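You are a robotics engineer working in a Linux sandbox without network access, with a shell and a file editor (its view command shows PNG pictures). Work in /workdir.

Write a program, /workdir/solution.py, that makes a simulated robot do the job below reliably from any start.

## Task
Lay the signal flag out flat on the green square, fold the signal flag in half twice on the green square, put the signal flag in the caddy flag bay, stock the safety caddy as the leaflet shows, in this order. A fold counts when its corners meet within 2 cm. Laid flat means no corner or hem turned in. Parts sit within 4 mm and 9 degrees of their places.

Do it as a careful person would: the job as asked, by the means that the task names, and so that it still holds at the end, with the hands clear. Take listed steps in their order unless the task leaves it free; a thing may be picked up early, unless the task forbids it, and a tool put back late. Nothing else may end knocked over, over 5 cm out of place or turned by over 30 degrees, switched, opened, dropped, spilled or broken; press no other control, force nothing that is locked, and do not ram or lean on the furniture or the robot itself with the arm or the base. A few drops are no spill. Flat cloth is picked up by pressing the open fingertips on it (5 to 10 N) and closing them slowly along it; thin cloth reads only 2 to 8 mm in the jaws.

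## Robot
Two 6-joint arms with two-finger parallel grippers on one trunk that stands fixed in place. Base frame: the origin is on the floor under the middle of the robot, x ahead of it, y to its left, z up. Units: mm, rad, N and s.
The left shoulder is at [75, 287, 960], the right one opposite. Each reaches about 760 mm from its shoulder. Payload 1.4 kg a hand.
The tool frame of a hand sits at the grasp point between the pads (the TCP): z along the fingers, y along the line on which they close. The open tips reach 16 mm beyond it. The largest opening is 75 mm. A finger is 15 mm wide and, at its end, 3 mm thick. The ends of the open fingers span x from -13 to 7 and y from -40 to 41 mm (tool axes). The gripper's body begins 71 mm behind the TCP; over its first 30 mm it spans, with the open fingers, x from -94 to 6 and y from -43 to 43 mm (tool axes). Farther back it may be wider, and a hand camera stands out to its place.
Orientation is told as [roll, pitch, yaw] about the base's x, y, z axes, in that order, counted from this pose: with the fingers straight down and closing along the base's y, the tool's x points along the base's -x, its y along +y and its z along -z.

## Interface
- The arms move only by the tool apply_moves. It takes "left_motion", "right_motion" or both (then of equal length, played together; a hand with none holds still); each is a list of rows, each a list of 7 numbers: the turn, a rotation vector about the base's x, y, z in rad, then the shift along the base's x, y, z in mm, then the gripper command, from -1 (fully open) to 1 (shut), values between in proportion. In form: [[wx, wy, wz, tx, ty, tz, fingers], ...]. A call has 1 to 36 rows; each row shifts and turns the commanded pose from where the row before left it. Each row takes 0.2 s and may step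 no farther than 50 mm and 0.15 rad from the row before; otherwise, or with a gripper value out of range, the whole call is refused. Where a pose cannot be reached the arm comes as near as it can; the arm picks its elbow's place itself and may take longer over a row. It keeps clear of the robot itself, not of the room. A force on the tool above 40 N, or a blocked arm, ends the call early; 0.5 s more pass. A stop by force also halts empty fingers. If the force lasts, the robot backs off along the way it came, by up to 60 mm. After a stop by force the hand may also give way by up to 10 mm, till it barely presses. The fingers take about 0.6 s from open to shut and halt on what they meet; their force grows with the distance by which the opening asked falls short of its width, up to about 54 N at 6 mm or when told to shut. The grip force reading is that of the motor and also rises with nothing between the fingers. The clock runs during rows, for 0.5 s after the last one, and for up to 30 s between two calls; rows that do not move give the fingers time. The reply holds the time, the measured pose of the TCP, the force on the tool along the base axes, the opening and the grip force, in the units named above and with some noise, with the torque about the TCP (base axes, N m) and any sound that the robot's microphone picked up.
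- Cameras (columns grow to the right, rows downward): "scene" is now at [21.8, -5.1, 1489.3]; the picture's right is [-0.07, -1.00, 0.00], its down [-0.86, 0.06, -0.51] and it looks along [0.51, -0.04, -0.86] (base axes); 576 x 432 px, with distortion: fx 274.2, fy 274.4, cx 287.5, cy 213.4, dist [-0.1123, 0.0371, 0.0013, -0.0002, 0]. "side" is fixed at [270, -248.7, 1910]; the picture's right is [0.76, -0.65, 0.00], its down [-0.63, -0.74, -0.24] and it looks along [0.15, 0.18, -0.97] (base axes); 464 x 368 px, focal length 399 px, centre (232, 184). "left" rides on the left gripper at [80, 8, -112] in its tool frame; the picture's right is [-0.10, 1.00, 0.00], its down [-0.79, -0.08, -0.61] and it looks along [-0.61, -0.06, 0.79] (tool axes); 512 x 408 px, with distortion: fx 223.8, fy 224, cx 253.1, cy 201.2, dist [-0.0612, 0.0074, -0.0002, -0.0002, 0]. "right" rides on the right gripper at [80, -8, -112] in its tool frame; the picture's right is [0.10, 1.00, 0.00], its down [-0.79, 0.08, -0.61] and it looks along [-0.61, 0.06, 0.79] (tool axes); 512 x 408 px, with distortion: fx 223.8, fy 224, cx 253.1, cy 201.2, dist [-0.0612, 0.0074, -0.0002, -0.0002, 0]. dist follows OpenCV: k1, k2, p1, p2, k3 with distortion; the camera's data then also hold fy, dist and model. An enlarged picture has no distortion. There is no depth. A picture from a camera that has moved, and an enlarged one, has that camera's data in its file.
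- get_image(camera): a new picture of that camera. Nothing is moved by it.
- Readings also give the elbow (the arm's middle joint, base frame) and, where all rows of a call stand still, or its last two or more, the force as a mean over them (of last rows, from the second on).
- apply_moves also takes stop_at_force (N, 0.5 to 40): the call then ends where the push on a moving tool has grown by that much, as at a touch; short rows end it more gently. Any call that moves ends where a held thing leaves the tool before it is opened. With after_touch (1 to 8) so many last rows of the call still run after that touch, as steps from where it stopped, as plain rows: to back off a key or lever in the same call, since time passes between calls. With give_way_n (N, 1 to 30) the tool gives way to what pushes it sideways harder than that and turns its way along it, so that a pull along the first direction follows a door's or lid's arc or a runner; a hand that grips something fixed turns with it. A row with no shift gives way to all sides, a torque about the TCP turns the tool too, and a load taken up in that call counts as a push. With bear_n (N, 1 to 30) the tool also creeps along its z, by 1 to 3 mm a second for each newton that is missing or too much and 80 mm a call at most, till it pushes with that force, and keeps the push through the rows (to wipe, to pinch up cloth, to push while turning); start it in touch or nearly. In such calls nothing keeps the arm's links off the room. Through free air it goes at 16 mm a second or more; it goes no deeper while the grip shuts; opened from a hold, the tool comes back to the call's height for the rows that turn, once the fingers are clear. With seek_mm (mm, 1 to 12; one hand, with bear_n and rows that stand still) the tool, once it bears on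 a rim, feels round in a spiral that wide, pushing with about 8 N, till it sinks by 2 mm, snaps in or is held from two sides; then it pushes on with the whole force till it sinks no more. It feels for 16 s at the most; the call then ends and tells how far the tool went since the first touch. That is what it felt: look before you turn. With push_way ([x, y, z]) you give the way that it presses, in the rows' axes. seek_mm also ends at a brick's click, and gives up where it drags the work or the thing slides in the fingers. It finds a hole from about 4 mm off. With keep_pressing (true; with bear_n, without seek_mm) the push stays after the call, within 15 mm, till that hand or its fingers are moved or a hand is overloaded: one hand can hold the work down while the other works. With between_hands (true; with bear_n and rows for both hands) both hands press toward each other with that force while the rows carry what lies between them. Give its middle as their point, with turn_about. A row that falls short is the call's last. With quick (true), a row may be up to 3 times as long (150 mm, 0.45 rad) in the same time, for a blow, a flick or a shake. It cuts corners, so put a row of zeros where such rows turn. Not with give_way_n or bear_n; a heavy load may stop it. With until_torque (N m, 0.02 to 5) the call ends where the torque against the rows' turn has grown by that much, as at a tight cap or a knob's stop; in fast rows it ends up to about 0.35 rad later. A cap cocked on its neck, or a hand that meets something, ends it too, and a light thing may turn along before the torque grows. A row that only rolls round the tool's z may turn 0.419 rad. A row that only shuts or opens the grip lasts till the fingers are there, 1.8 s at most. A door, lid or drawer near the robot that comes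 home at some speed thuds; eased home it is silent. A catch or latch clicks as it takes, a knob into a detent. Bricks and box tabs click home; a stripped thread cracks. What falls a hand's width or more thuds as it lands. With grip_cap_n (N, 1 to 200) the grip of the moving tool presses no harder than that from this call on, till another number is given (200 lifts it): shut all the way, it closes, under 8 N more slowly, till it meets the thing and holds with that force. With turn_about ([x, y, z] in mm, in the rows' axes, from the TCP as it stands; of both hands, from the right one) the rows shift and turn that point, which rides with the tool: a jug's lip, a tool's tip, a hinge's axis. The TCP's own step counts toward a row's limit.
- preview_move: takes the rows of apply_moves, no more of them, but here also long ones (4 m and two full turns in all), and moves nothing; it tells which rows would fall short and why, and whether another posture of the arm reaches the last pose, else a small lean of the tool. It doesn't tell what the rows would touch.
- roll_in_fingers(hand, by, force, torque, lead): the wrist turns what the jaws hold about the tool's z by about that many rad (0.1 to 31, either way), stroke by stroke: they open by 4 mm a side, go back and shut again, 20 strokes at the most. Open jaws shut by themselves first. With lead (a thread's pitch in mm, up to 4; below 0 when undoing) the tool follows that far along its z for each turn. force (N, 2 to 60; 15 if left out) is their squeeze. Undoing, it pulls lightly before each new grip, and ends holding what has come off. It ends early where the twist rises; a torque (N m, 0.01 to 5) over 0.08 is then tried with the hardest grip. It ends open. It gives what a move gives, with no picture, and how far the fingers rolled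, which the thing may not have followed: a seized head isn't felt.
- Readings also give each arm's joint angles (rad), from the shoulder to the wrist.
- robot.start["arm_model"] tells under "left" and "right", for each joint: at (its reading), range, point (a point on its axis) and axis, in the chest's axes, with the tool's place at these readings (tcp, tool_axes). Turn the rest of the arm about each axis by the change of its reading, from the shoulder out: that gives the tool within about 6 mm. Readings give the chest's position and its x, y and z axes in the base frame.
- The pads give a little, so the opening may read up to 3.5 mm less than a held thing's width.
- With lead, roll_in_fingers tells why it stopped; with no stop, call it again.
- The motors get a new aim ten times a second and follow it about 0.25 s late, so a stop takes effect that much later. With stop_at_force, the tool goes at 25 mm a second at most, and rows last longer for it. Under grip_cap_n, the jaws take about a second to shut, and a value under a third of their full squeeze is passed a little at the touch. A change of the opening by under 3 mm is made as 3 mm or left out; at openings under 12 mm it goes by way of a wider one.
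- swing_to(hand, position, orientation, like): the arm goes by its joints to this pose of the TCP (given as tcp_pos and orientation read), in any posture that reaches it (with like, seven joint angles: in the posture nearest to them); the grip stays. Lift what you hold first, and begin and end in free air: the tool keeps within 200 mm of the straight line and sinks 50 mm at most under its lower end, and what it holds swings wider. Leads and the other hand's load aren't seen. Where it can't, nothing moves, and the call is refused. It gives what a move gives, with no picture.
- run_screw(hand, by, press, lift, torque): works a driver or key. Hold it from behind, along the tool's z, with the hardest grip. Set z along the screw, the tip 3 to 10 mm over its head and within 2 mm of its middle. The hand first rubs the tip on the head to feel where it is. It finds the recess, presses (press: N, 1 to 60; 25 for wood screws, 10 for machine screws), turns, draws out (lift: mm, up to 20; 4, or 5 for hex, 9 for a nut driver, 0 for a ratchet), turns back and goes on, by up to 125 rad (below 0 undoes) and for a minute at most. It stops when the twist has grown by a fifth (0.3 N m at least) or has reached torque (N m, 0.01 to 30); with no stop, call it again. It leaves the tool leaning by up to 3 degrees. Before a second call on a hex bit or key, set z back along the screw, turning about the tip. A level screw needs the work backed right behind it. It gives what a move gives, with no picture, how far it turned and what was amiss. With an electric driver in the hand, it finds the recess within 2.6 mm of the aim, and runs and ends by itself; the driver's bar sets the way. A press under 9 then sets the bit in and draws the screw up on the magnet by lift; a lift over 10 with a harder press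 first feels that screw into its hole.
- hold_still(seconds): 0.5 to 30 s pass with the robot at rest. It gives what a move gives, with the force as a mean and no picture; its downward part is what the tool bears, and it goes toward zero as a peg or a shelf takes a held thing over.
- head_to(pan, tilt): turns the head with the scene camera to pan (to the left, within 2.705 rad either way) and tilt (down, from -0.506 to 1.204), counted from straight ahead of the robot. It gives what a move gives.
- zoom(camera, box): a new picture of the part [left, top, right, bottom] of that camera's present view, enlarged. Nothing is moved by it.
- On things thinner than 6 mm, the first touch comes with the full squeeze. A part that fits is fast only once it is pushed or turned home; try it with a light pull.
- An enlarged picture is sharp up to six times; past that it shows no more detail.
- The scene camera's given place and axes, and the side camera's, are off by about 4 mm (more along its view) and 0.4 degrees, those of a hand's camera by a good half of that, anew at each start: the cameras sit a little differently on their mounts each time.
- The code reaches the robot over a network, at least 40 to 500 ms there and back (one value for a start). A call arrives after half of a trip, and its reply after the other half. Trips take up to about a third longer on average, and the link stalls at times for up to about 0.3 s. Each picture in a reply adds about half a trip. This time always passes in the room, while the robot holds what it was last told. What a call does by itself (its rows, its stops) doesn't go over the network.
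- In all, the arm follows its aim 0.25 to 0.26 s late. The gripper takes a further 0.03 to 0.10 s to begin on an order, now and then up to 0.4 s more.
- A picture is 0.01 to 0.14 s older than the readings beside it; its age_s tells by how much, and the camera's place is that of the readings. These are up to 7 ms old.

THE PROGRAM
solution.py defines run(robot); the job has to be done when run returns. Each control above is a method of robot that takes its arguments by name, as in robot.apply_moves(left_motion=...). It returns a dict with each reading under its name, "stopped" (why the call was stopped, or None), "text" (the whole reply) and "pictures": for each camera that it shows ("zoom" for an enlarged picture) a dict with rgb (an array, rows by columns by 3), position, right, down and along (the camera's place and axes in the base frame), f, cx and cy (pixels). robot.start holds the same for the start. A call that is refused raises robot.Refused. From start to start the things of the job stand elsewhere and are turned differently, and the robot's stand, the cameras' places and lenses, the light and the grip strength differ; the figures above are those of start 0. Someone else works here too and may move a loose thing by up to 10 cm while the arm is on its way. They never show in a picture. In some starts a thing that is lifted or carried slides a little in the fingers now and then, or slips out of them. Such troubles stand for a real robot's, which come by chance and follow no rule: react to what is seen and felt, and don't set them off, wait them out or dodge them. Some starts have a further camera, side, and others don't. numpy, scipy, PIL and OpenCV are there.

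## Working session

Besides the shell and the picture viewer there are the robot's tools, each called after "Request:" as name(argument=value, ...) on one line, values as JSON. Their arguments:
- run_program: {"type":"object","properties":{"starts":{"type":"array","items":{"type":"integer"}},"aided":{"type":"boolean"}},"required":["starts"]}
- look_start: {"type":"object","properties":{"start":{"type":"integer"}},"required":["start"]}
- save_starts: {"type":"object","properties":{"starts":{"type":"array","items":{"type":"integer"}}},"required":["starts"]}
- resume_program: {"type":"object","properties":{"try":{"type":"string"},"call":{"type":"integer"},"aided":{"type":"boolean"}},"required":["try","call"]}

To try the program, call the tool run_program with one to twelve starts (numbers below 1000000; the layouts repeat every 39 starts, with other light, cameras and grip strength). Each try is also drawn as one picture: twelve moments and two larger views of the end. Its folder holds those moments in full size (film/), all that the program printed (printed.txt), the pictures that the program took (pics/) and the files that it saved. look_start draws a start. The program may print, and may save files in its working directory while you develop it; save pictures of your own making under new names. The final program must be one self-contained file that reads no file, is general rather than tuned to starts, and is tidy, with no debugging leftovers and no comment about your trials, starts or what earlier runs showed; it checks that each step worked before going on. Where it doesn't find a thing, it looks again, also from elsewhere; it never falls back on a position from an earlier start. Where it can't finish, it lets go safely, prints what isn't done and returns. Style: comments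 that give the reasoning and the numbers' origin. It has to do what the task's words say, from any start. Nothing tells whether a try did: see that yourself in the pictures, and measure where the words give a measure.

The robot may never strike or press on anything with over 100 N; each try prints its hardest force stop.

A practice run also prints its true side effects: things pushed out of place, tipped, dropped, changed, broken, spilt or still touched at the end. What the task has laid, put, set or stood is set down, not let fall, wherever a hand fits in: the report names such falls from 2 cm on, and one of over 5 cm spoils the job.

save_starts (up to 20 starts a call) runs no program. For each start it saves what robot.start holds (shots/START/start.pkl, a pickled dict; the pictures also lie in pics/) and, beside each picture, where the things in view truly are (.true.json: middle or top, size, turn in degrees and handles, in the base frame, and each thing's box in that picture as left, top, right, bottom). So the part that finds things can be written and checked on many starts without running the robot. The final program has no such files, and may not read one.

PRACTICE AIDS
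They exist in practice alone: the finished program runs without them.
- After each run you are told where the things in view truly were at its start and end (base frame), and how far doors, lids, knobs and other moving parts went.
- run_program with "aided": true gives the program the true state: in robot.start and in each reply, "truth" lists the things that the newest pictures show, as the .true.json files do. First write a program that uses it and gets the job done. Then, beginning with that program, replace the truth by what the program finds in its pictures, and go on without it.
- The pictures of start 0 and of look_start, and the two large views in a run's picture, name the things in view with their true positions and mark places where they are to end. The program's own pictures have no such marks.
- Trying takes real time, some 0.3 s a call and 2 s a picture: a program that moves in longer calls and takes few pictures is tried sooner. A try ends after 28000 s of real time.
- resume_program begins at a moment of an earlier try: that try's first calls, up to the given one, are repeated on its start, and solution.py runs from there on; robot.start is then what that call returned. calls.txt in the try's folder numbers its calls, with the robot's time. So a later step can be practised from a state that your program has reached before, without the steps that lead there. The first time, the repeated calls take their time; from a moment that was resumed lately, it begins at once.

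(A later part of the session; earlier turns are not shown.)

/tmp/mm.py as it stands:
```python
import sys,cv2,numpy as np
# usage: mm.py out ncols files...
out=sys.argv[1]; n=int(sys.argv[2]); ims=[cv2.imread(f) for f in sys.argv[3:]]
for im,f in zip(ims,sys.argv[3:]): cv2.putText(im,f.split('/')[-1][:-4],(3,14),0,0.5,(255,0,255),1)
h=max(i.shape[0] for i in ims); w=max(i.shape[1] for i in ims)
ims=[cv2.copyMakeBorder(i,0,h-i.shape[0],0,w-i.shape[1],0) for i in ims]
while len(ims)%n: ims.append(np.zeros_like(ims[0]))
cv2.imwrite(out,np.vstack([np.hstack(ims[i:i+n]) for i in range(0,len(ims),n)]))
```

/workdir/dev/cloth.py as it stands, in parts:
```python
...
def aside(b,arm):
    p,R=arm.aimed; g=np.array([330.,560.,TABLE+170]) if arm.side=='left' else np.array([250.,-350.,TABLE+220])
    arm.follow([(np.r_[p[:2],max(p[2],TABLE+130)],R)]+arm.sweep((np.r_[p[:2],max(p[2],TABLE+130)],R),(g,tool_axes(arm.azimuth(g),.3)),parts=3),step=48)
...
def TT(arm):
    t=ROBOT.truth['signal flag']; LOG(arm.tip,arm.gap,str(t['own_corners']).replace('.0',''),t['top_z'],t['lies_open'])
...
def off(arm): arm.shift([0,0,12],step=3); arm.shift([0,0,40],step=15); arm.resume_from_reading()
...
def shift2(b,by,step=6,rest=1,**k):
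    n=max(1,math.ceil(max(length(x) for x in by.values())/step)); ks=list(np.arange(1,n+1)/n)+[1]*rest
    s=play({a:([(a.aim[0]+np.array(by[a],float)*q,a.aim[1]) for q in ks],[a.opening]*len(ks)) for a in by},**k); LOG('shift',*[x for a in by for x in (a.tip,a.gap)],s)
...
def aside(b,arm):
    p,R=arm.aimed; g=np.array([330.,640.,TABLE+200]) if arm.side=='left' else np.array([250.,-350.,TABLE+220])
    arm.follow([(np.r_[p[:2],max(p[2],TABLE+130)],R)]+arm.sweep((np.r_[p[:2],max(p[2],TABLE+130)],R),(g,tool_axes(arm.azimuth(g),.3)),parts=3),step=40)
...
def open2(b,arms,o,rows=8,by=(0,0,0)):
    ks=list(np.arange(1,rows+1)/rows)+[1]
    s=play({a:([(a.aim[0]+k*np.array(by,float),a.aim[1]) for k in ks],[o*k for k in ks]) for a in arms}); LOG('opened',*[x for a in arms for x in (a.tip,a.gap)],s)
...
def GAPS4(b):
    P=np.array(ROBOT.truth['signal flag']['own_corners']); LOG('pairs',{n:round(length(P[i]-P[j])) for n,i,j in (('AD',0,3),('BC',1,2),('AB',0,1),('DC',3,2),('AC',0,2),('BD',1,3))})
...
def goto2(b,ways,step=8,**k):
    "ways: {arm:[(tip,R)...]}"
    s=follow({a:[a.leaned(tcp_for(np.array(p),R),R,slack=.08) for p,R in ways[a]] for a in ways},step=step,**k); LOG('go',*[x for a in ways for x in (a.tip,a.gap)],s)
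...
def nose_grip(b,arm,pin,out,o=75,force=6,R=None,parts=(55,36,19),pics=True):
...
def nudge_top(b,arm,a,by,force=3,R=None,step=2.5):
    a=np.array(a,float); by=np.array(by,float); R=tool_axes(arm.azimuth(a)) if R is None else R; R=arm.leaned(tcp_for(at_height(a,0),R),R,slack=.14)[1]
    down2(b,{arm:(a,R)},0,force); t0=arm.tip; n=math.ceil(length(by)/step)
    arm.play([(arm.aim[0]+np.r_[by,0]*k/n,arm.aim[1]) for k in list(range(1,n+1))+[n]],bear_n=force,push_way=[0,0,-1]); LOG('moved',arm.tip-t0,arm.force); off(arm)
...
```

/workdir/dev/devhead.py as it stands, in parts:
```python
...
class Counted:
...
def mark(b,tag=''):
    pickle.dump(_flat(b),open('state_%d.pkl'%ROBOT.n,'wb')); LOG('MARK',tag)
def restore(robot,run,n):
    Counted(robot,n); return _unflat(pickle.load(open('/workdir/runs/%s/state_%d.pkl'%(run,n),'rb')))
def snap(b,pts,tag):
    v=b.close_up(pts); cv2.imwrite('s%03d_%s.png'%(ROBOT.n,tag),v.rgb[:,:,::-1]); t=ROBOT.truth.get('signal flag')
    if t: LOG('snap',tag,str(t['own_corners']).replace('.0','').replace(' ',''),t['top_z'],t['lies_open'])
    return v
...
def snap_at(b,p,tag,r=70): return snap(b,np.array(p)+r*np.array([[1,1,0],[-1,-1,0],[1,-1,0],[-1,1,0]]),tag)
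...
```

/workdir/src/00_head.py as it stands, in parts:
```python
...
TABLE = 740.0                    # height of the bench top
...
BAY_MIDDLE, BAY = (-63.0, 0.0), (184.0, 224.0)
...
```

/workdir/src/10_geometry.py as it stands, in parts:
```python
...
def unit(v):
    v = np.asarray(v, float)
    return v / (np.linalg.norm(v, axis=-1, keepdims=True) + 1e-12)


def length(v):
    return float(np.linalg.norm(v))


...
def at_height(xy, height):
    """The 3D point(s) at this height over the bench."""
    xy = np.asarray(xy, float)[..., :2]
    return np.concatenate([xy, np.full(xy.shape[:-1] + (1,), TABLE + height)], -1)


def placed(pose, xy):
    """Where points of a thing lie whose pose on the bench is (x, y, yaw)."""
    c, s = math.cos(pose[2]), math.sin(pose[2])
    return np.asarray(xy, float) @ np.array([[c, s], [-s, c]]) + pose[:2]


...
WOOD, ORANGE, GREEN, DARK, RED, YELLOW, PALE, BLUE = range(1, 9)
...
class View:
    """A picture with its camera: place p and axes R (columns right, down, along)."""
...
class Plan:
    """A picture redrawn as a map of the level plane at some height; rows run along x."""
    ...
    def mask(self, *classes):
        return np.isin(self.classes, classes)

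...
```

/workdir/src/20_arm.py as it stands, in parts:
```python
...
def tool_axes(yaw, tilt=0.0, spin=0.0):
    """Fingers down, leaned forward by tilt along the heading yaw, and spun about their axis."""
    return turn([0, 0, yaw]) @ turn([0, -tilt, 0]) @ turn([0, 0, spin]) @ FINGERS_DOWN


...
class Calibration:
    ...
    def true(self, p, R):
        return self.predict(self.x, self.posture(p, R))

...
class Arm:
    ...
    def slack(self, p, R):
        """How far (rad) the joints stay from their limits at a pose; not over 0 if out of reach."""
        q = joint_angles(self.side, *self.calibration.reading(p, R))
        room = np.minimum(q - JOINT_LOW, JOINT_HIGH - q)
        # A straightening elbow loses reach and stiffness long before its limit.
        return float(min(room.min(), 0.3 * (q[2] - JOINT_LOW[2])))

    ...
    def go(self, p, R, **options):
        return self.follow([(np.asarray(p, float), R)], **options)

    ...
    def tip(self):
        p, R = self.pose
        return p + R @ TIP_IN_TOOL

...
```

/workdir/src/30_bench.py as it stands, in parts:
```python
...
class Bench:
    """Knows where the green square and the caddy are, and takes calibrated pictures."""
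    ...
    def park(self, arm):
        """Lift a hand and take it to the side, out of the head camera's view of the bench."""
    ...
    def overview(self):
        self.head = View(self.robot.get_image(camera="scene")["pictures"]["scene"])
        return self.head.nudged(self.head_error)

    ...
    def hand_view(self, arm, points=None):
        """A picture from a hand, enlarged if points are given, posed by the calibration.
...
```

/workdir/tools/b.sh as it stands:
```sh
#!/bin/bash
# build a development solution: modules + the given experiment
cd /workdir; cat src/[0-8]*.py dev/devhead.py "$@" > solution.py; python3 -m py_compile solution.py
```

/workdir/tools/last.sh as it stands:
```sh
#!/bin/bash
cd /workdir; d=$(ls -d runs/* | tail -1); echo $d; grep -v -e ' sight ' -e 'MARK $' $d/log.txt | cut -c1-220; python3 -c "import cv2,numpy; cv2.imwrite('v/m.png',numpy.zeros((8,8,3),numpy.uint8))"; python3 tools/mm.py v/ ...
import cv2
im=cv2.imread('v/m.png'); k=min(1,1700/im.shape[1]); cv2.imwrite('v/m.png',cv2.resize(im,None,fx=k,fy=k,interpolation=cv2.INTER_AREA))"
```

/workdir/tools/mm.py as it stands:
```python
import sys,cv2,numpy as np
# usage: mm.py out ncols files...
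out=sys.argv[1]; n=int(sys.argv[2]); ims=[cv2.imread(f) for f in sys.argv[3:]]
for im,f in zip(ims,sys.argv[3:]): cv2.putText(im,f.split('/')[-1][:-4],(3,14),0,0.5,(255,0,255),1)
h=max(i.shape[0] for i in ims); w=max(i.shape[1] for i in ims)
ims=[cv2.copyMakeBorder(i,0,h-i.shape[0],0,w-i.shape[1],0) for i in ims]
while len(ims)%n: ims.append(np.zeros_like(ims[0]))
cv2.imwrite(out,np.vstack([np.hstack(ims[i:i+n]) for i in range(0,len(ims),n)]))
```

```bash
cd /workdir; cat >> dev/cloth.py <<'E'
def snap_bay(b,tag): return snap(b,np.vstack([at_height(placed(b.caddy,[[-170,-130],[60,-130],[60,330],[-170,330]]),h) for h in (0,60)]),tag)
def stow(b,pin,R=None,path=None):
    Rr=b.right; bay=placed(b.caddy,BAY_MIDDLE)
    R=nose_grip(b,Rr,np.array(pin,float),np.array([0,-1.]),pics=True); TT(Rr); mark(b,'grip'); x=Rr.tip[0]; y0=Rr.tip[1]
    P=lambda k,y,h:(at_height((x+(bay[0]-x)*k,y),h),R)
    for j,q in enumerate(path or ([(.3,y0-15,55),(.6,bay[1]+112,62)],[(1,bay[1]+40,55),(1,bay[1]-20,40)],[(1,bay[1]-76,22)])):
        goto2(b,{Rr:[P(*k) for k in q]}); snap_bay(b,'s%d'%j)
    open2(b,(Rr,),22,rows=4); shift2(b,{Rr:[0,0,70]},step=10); aside(b,Rr); snap_at(b,[*bay,TABLE],'bay',r=130); GAPS4(b); mark(b,'stowed')
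E
cat > dev/e101.py <<'E'
def run(robot):
    b=restore(robot,'110_start0',303); L,R=b.left,b.right; b.overview(); GAPS4(b)
    nudge_top(b,L,(420,130),[0,35]); aside(b,L); snap_bay(b,'start'); GAPS4(b)
    stow(b,(425,102))
E
tools/b.sh dev/cloth.py dev/e101.py
```

```text
(no output)
```

Request:
resume_program(try="110_start0", call=303, aided=true)

```text
start 0: the program ran to its end; ended at 732 s after 37 calls; force stops 0; side effects: none; picture: runs/114_start0/film.png
truly, at the start (base frame, mm): signal flag middle [485.0, 176.0, 743.0], its own corners [[326.0, 320.0, 740.0], [334.0, 25.0, 740.0], [550.0, 239.0, 741.0], [629.0, 351.0, 740.0]], 74% lying open; green square top [485.0, 215.0, 740.0], turned -90.0 degrees; caddy flag bay top [437.0, -135.0, 744.0], turned -90.0 degrees; signal horn middle [485.0, -342.0, 804.0], turned 43.0 degrees; flashlight middle [572.0, -547.0, 797.0], turned 57.0 degrees; spare plug tube middle [487.0, -420.0, 790.0], turned -137.0 degrees; shear pin tube middle [365.0, -455.0, 775.0], turned -53.0 degrees; large bung middle [425.0, -474.0, 782.0], turned 18.0 degrees; medium bung middle [553.0, -440.0, 776.0], turned -125.0 degrees; small bung middle [420.0, -359.0, 770.0], turned -109.0 degrees; patch tub middle [360.0, -324.0, 778.0], turned -177.0 degrees; safety caddy middle [500.0, -135.0, 760.0], turned -90.0 degrees
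truly, at the end (base frame, mm): signal flag middle [426.0, -168.0, 748.0], its own corners [[493.0, -100.0, 746.0], [475.0, -63.0, 744.0], [497.0, -65.0, 744.0], [487.0, -99.0, 746.0]], 22% lying open; green square top [485.0, 215.0, 740.0], turned -90.0 degrees; caddy flag bay top [437.0, -139.0, 744.0], turned -89.0 degrees; signal horn middle [485.0, -342.0, 804.0], turned 43.0 degrees; flashlight middle [572.0, -547.0, 797.0], turned 57.0 degrees; spare plug tube middle [487.0, -420.0, 790.0], turned -137.0 degrees; shear pin tube middle [365.0, -455.0, 775.0], turned -53.0 degrees; large bung middle [425.0, -474.0, 782.0], turned 18.0 degrees; medium bung middle [553.0, -440.0, 776.0], turned -125.0 degrees; small bung middle [420.0, -359.0, 770.0], turned -109.0 degrees; patch tub middle [360.0, -324.0, 778.0], turned -177.0 degrees; safety caddy middle [500.0, -138.0, 760.0], turned -89.0 degrees
```

```bash
cd /workdir; tools/last.sh 4
```

```text
runs/114_start0
   1 #304 pairs {'AD': 7, 'BC': 32, 'AB': 35, 'DC': 26, 'AC': 24, 'BD': 29}
  17 #309 down [-1.27  0.58 -2.64] [-0.83  0.47  3.85]
  32 #310 moved [-1.71 32.36  0.39] [ 1.7 -3.1  4.8]
  47 #314 snap start [[485,210,744],[468,239,740],[498,229,740],[480,212,744]] 758.0 0.26
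  47 #314 pairs {'AD': 5, 'BC': 32, 'AB': 34, 'DC': 25, 'AC': 23, 'BD': 30}
  66 #320 down [ 0.31 -0.38  0.67] [-1.76 -1.16  4.97] -0.12
  79 #322 closed [426.89  73.96 740.45] 54.6 None
  92 #324 closed [428.01  82.21 740.78] 36.2 None
 110 #326 closed [429.06  91.43 740.73] 16.5 None
 120 #328 gap 3.0
 134 #330 shift [427.32  95.92 751.72] 3.0 None
 134 #330 [427.32  95.92 751.72] 3.0 [[491, 202, 743], [471, 234, 740], [501, 227, 740], [486, 202, 744]] 775.0 0.21
 134 #330 MARK grip
 161 #331 go [427.74 -21.95 804.67] 3.0 None
 163 #332 snap s0 [[489,66,743],[471,105,740],[496,102,740],[485,66,744]] 825.0 0.18
 192 #333 go [ 429.35 -152.77  782.85] 3.0 None
 195 #334 snap s1 [[494,-55,749],[477,-21,767],[500,-21,758],[490,-54,749]] 805.0 0.2
 210 #335 go [ 429.42 -209.4   765.67] 3.0 None
 212 #336 snap s2 [[490,-101,746],[474,-63,744],[496,-62,744],[485,-100,746]] 787.0 0.2
 222 #337 opened [ 431.49 -208.74  766.93] 22.1 None
 229 #338 shift [ 432.12 -207.84  834.03] 22.1 None
 231 #340 snap bay [[493,-100,746],[475,-63,744],[497,-65,744],[487,-99,746]] 773.0 0.22
 231 #340 pairs {'AD': 6, 'BC': 22, 'AB': 41, 'DC': 35, 'AC': 35, 'BD': 38}
 231 #340 MARK stowed
```

View /workdir/v/m.png

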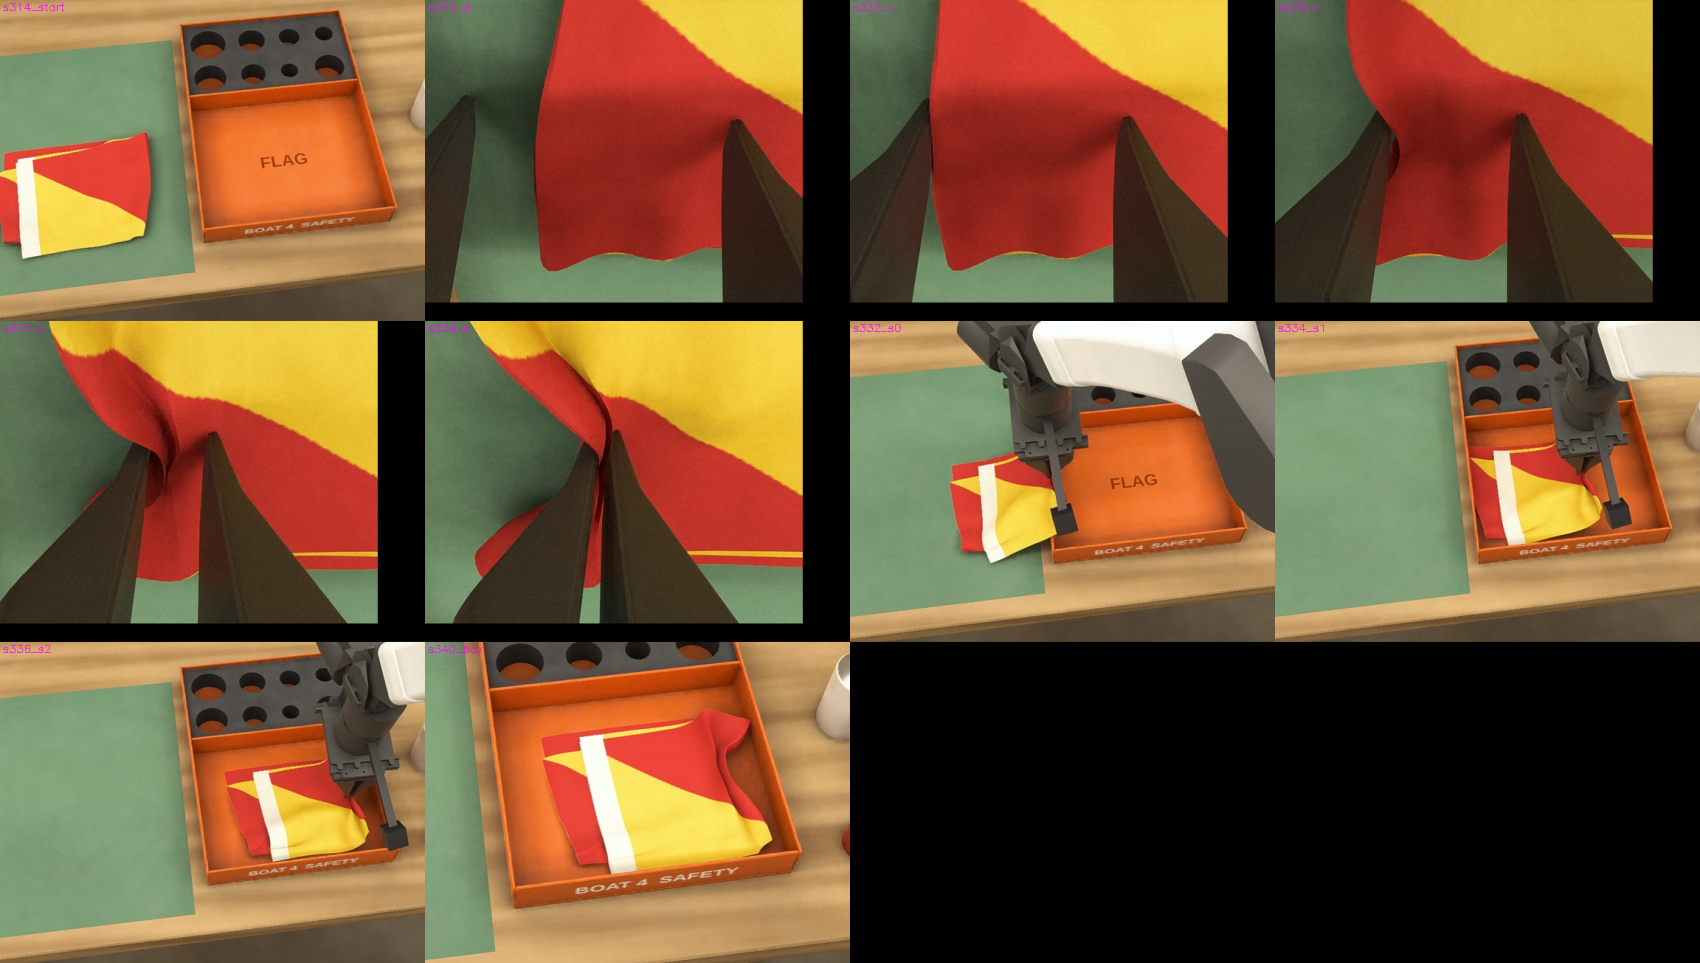

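```bash
cd /workdir; cat > dev/off.py <<'E'
"offline helpers"
import glob,json,pickle,sys,os
exec(''.join(open(f).read() for f in sorted(glob.glob('/workdir/src/[0-8]*.py'))))
np.set_printoptions(precision=1,suppress=True,linewidth=190)
def LOG(*a): print(*a)
def load(png):
    j=json.load(open(png[:-4]+'.json')); j['rgb']=cv2.imread(png)[:,:,::-1]; return View(j)
def truth(png): return {t['name']:t for t in (lambda j:j if isinstance(j,list) else j.get('things',j))(json.load(open(png[:-4]+'.true.json')))}
PAL=np.array([[0,0,0],[150,110,60],[255,128,0],[0,160,0],[60,60,60],[255,0,0],[255,255,0],[255,255,255],[0,0,255]],np.uint8)
E
cat > /tmp/a.py <<'E'
exec(open('/workdir/dev/off.py').read())
print(os.listdir('shots/1/pics'))
ims=[]
for s in range(40):
    f='shots/%d/pics/000_scene.png'%s; v=load(f); T=truth(f); sq=np.array(T['green square']['top'][:2])
    P=Plan(v,(100,sq[1]-450),(420,sq[1]+100),0,2.0); w=P.mask(WOOD,GREEN,ORANGE,RED,YELLOW)
    first=P.xy[(ndimage.binary_opening(w,np.ones((7,1)))).argmax(0),0,0]; e=np.median(first)
    print(s,sq,e-sq[0],(22+(e-22)*(749+30)/749)-sq[0],end=' | ')
    if s<12:
        P=Plan(v,(100,-300),(1000,900),0,4.0); ims.append(P.rgb[::-1,::-1,::-1].astype(np.uint8))
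cv2.imwrite('v/a.png',np.vstack([np.hstack(ims[i:i+4]) for i in (0,4,8)]))
E
python3 /tmp/a.py; ls runs/075_start0/pics | tail -4
```

```text
['000_scene.png', '000_left.json', '000_left.png', '000_side.true.json', '000_scene.json', '000_scene.true.json', '000_right.true.json', '000_right.png', '000_left.true.json', '000_side.json', '000_right.json', '000_side.png']
0 [485. 215.] -295.0 -288.2710280373832 | 1 [435. 265.] -217.0 -209.14953271028037 | 2 [385.  65.] -191.0 -184.11081441922565 | 3 [385. 165.] -175.0 -167.46995994659545 | 4 [385. 215.] -195.0 -188.2710280373832 | 5 [485. 165.] -291.0 -284.1108144192257 | 6 [435. 115.] -239.0 -232.03070761014686 | 7 [485.  65.] -213.0 -202.98664886515354 | 8 [435. 265.] -235.0 -227.87049399198932 | 9 [435. 215.] -233.0 -225.79038718291054 | 10 [435. 165.] -217.0 -209.14953271028037 | 11 [385. 165.] -177.0 -169.55006675567424 | 12 [385. 165.] -203.0 -196.59145527369827 | 13 [385. 115.] -199.0 -192.43124165554073 | 14 [385.  65.] -189.0 -182.03070761014686 | 15 [385. 115.] -177.0 -169.55006675567424 | 16 [535. 215.] -225.0 -213.46461949265688 | 17 [485. 115.] -291.0 -284.1108144192257 | 18 [435. 265.] -241.0 -234.11081441922565 | 19 [435. 165.] -233.0 -225.79038718291054 | 20 [435. 265.] -237.0 -229.95060080106808 | 21 [485. 215.] -219.0 -209.22696929238987 | 22 [435.  65.] -215.0 -207.0694259012016 | 23 [485. 115.] -213.0 -202.98664886515354 | 24 [385. 215.] -183.0 -175.79038718291054 | 25 [485. 215.] -223.0 -213.38718291054738 | 26 [435. 115.] -241.0 -234.11081441922565 | 27 [385. 165.] -173.0 -165.3898531375167 | 28 [435. 165.] -245.0 -238.2710280373832 | 29 [435. 165.] -251.0 -244.5113484646195 | 30 [385. 165.] -193.0 -186.1909212283044 | 31 [435. 165.] -209.0 -200.82910547396529 | 32 [385. 115.] -193.0 -186.1909212283044 |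 33 [435. 265.] -241.0 -234.11081441922565 | 34 [385. 215.] -201.0 -194.5113484646195 | 35 [435. 215.] -217.0 -209.14953271028037 | 36 [435. 165.] -229.0 -221.630173564753 | 37 [385. 265.] -197.0 -190.35113484646195 | 38 [435. 215.] -217.0 -209.14953271028037 | 39 [485. 215.] -287.0 -279.95060080106805 | 296_zoom.json
296_zoom.png
311_zoom.json
311_zoom.png
```

View /workdir/v/a.png

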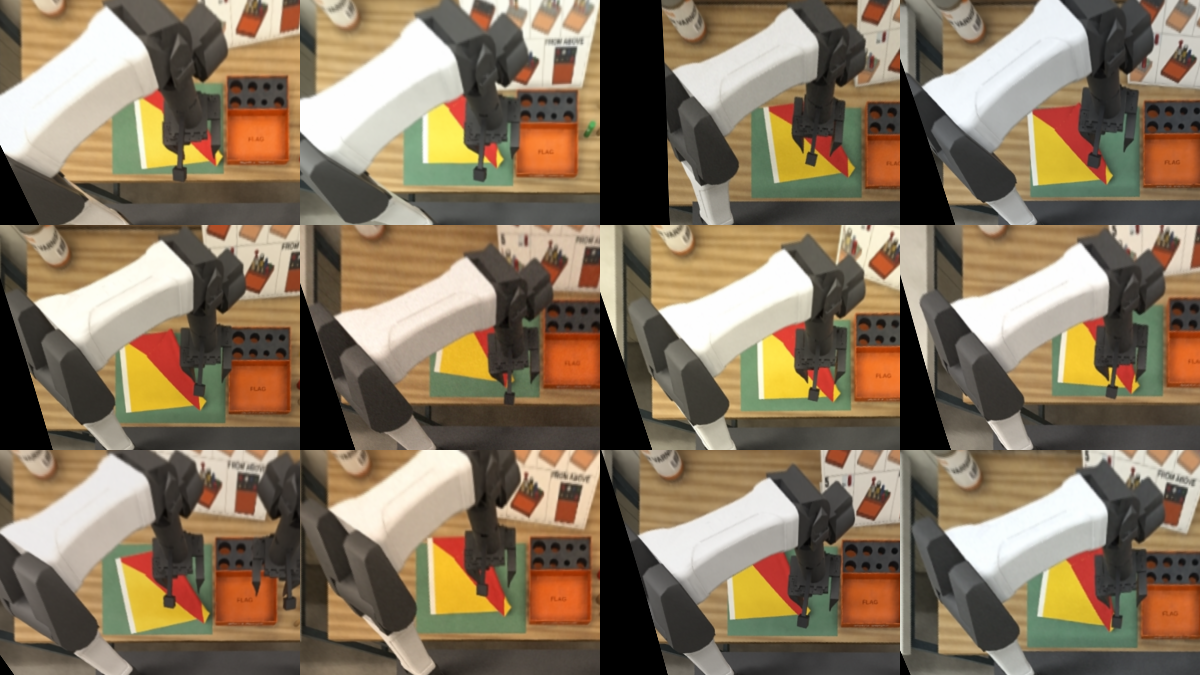

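```bash
cd /workdir; cat > /tmp/a.py <<'E'
exec(open('/workdir/dev/off.py').read())
ims=[]
for s in range(40):
    f='shots/%d/pics/000_scene.png'%s; v=load(f); T=truth(f); sq=np.array(T['green square']['top'][:2])
    P=Plan(v,(sq[0]-300,sq[1]-210),(sq[0]-140,sq[1]+100),0,1.0); pr=np.median(P.rgb,1); g=np.linalg.norm(ndimage.gaussian_filter1d(pr,1.5,axis=0,order=1),axis=1)
    pk=[(i-300,int(g[i]*10)) for i in range(1,len(g)-1) if g[i]>g[i-1] and g[i]>=g[i+1] and g[i]>1.5]
    print(s,sq[0],pk) if s%3==0 else 0
    ims.append(np.repeat(pr[::-1,None,::-1],30,1).astype(np.uint8))
cv2.imwrite('v/a.png',cv2.resize(np.hstack(ims),None,fx=1,fy=2))
E
python3 /tmp/a.py
```

```text
0 485.0 [(-217, 37), (-208, 151), (-192, 36), (-183, 85), (-156, 18), (-144, 122)]
3 385.0 [(-189, 161), (-175, 93)]
6 435.0 [(-245, 15), (-213, 41), (-204, 205), (-191, 43), (-180, 105)]
9 435.0 [(-204, 28), (-195, 164), (-180, 41), (-171, 89)]
12 385.0 [(-203, 162), (-186, 96)]
15 385.0 [(-260, 16), (-190, 141), (-176, 79), (-149, 113)]
18 435.0 [(-244, 22), (-212, 25), (-202, 181), (-188, 47), (-178, 103), (-148, 138)]
21 485.0 [(-293, 20), (-202, 139), (-186, 31), (-176, 83)]
24 385.0 [(-197, 142), (-183, 82)]
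27 385.0 [(-188, 143), (-173, 83)]
30 385.0 [(-192, 161), (-179, 89)]
33 435.0 [(-245, 19), (-211, 29), (-203, 168), (-189, 40), (-178, 98)]
36 435.0 [(-207, 25), (-198, 139), (-183, 27), (-174, 65)]
39 485.0 [(-291, 15), (-206, 29), (-198, 129), (-182, 26), (-172, 85), (-143, 15)]
```

View /workdir/v/a.png

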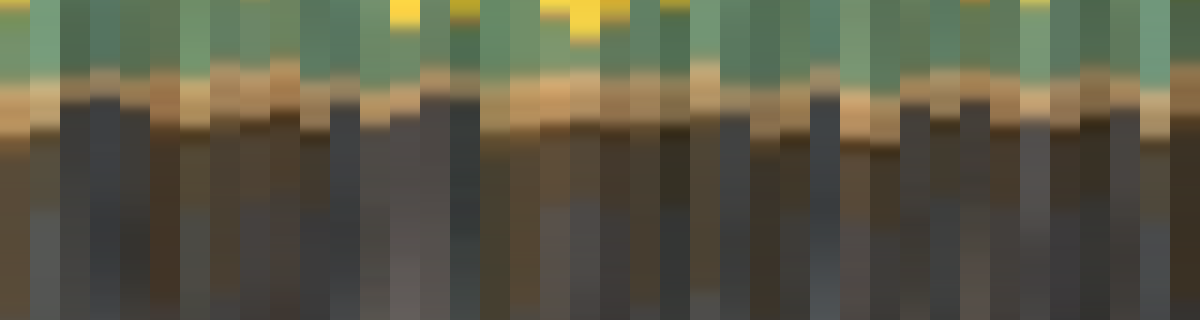

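```bash
cd /workdir; ls shots/*/pics/000_side.png | tr '\n' ' ' | sed 's/shots\///g; s/\/pics\/000_side.png//g'; python3 tools/mm.py v/a.png 3 runs/112_start3/pics/000_side.png runs/112_start2/pics/006_scene.png runs/112_start4/pics/006_scene.png; ls runs/112_start3/film | head -20
```

```text
0 1 10 11 12 13 14 15 16 17 18 19 2 20 21 22 23 24 25 26 27 28 29 3 30 31 32 33 34 35 36 37 38 39 4 5 6 7 8 9 00_0s.png
01_7s.png
02_7s.png
03_10s.png
04_17s.png
05_17s.png
06_23s.png
07_23s.png
08_31s.png
09_38s.png
10_38s.png
11_38s.png
```

View /workdir/v/a.png

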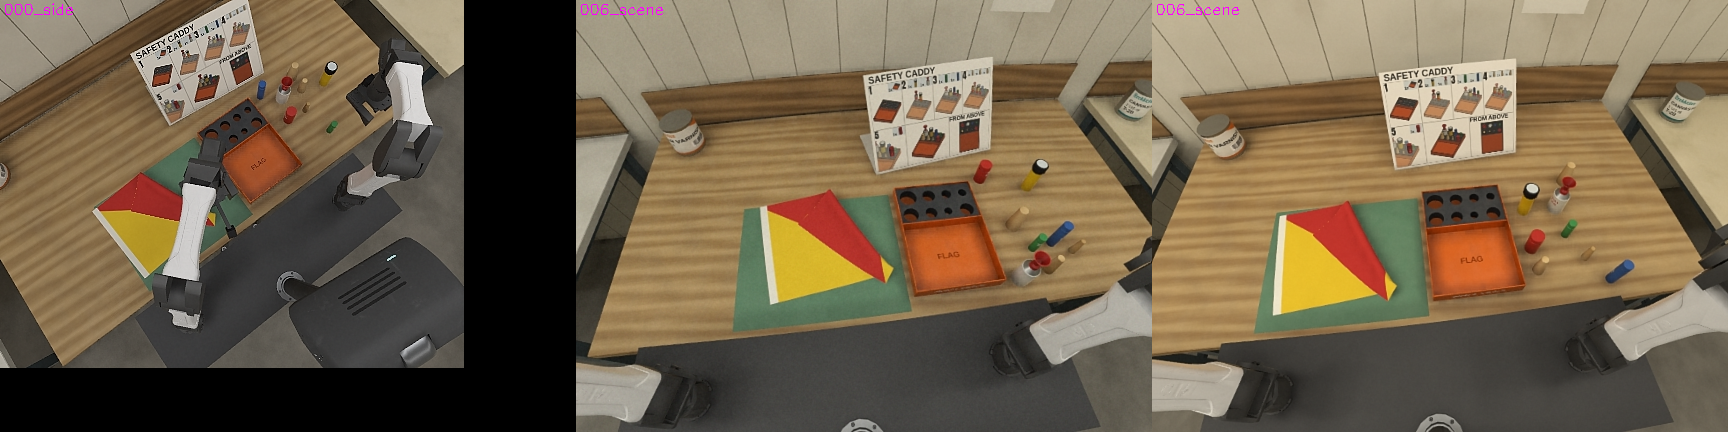

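View /workdir/runs/112_start2/film.png

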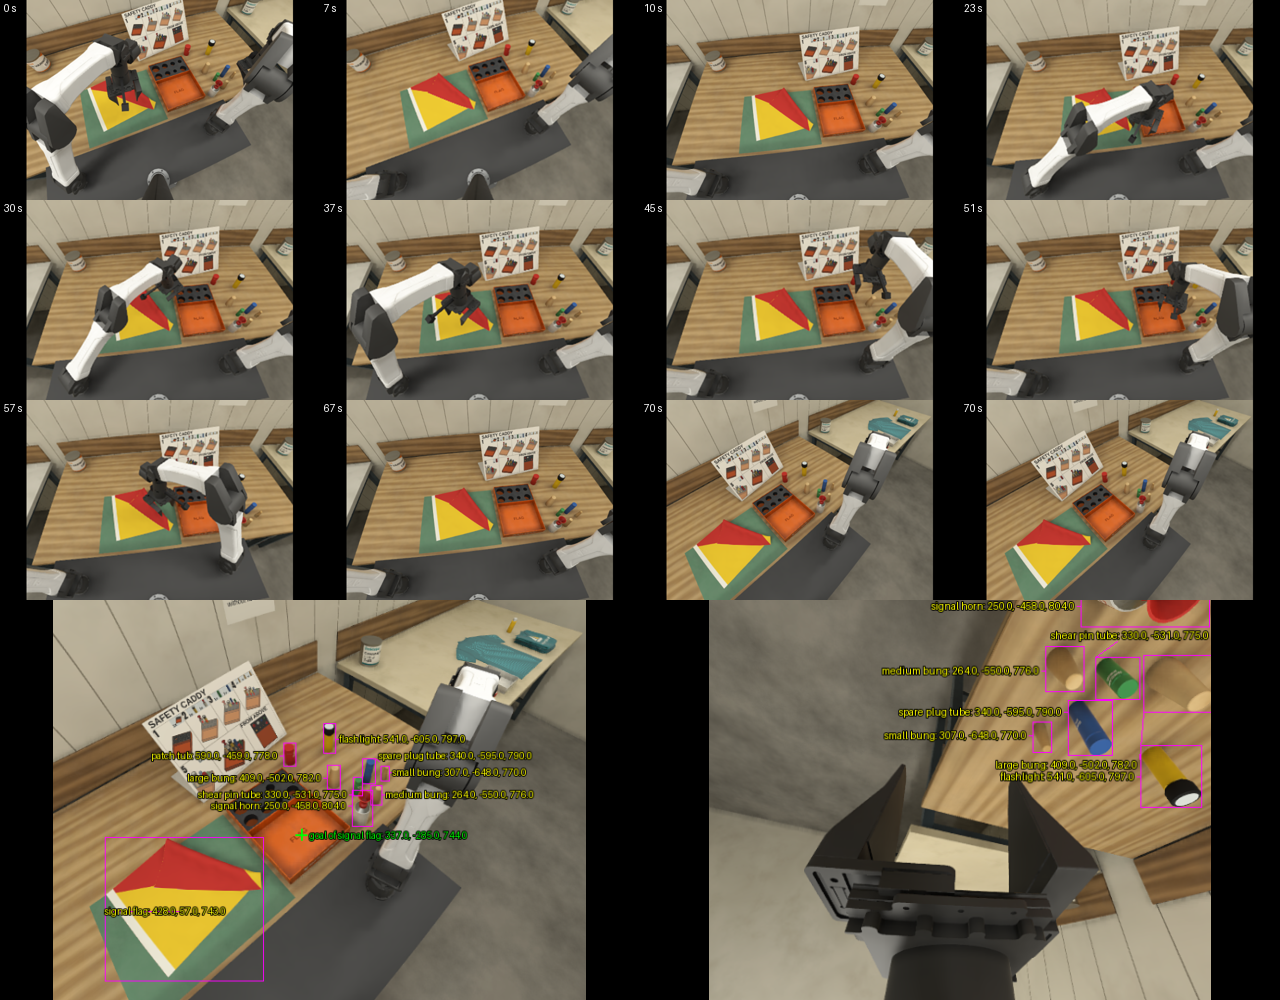

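```bash
cd /workdir; cat > dev/e102.py <<'E'
def run(robot):
    b=Bench(Counted(robot)); L=b.left; b.park(L)
    for k,(p,yaw,tilt) in enumerate((((330,600,TABLE+90),-120,25),((400,450,TABLE+70),-95,20),((230,640,TABLE+60),-60,25),((100,700,TABLE+20),-35,20))):
        R=tool_axes(math.radians(yaw),math.radians(tilt)); L.go(np.array(p,float),R,step=40,rest=2); LOG(L.read[0],L.slack(np.array(p,float),R)); v,_=b.hand_view(L); cv2.imwrite('s%03d.png'%k,v.rgb[::-1,::-1,::-1])
E
tools/b.sh dev/cloth.py dev/e102.py
```

```text
(no output)
```

Request:
run_program(starts=[2], aided=true)

```text
start 2: the program ran to its end; ended at 16 s after 9 calls; force stops 0; side effects: none; picture: runs/115_start2/film.png
truly, at the start (base frame, mm): signal flag middle [428.0, 57.0, 743.0], its own corners [[264.0, 194.0, 740.0], [284.0, -101.0, 740.0], [491.0, 122.0, 741.0], [566.0, 237.0, 740.0]], 74% lying open; green square top [385.0, 65.0, 740.0], turned -90.0 degrees; caddy flag bay top [337.0, -285.0, 744.0], turned -90.0 degrees; signal horn middle [250.0, -458.0, 804.0], turned -14.0 degrees; flashlight middle [541.0, -605.0, 797.0], turned -105.0 degrees; spare plug tube middle [340.0, -595.0, 790.0], turned -40.0 degrees; shear pin tube middle [330.0, -531.0, 775.0], turned -87.0 degrees; large bung middle [409.0, -502.0, 782.0], turned 150.0 degrees; medium bung middle [264.0, -550.0, 776.0], turned -42.0 degrees; small bung middle [307.0, -648.0, 770.0], turned -138.0 degrees; patch tub middle [590.0, -459.0, 778.0], turned -33.0 degrees; safety caddy middle [400.0, -285.0, 760.0], turned -90.0 degrees
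truly, at the end (base frame, mm): signal flag middle [428.0, 57.0, 743.0], its own corners [[264.0, 194.0, 740.0], [284.0, -101.0, 740.0], [491.0, 122.0, 741.0], [566.0, 237.0, 740.0]], 74% lying open; green square top [385.0, 65.0, 740.0], turned -90.0 degrees; caddy flag bay top [337.0, -285.0, 744.0], turned -90.0 degrees; signal horn middle [250.0, -458.0, 804.0], turned -14.0 degrees; flashlight middle [541.0, -605.0, 797.0], turned -105.0 degrees; spare plug tube middle [340.0, -595.0, 790.0], turned -40.0 degrees; shear pin tube middle [330.0, -531.0, 775.0], turned -87.0 degrees; large bung middle [409.0, -502.0, 782.0], turned 150.0 degrees; medium bung middle [264.0, -550.0, 776.0], turned -42.0 degrees; small bung middle [307.0, -648.0, 770.0], turned -138.0 degrees; patch tub middle [590.0, -459.0, 778.0], turned -33.0 degrees; safety caddy middle [400.0, -285.0, 760.0], turned -90.0 degrees
```

```bash
cd /workdir; tools/last.sh 2
```

```text
runs/115_start2
   5 #2 STOPPED out of reach
   5 #2 [248.  587.5 882.9] -0.91
   8 #4 STOPPED out of reach
   8 #4 [247.3 589.1 882.4] -0.08
  11 #6 STOPPED out of reach
  11 #6 [246.3 590.6 881.6] -0.21
  14 #8 STOPPED out of reach
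  14 #8 [243.1 591.1 879.1] -0.08
```

View /workdir/v/m.png

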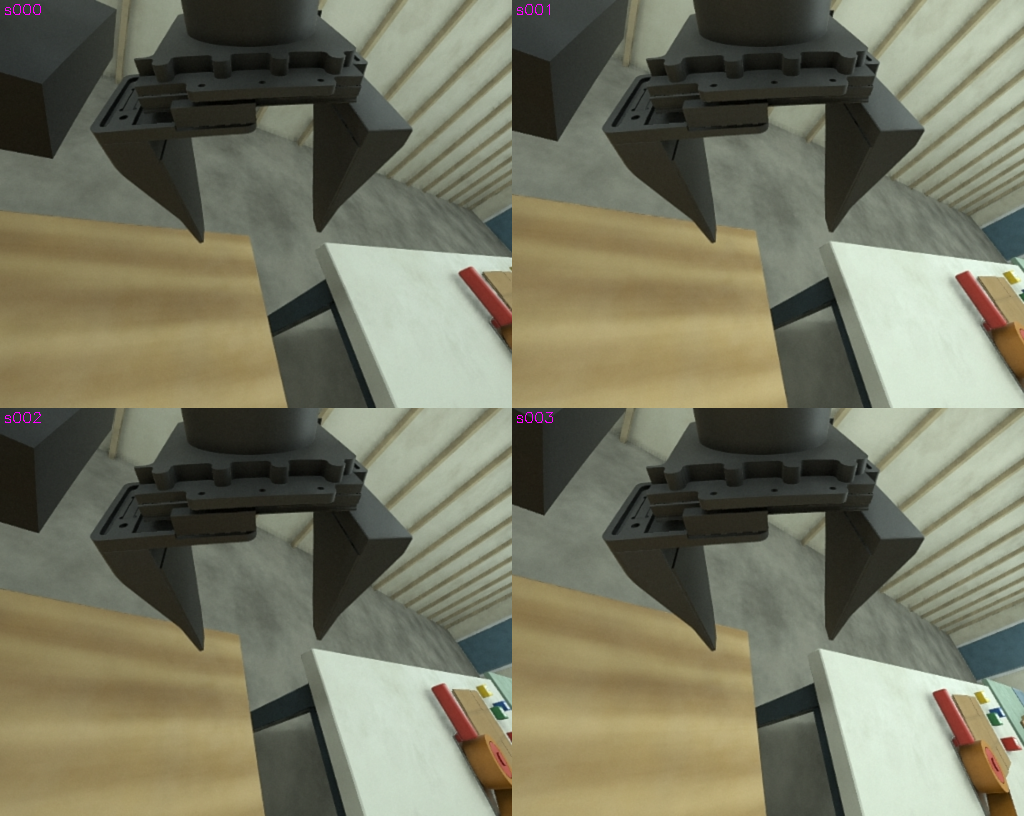

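```bash
cd /workdir; cat > /tmp/a.py <<'E'
exec(open('/workdir/dev/off.py').read())
def ray(v,uv):
    q=cv2.undistortPoints(np.array([[uv]],float),np.array([[v.f[0],0,v.centre[0]],[0,v.f[1],v.centre[1]],[0,0,1]]),v.dist)[0,0]; return unit(v.R@np.r_[q,1])
fs=sorted(glob.glob('runs/115_start2/pics/*left.png')); v=load(fs[1]); h=load('runs/112_start2/pics/006_scene.png')
t,b_=ray(v,(511-43,407-85)),ray(v,(511-52,407-157)); rh=ray(h,(640-576,348))
s=np.linalg.lstsq(np.c_[t,-rh],h.p-v.p,rcond=None)[0]; P=v.p+s[0]*t; print(P,h.p+s[1]*rh)
k=length(P[:2]-v.p[:2])/length(b_[:2]); print(v.p+k*b_)
E
python3 /tmp/a.py
```

```text
[155.7 450.  850.5] [161.4 443.  846.8]
[155.3 451.1 778.5]
```

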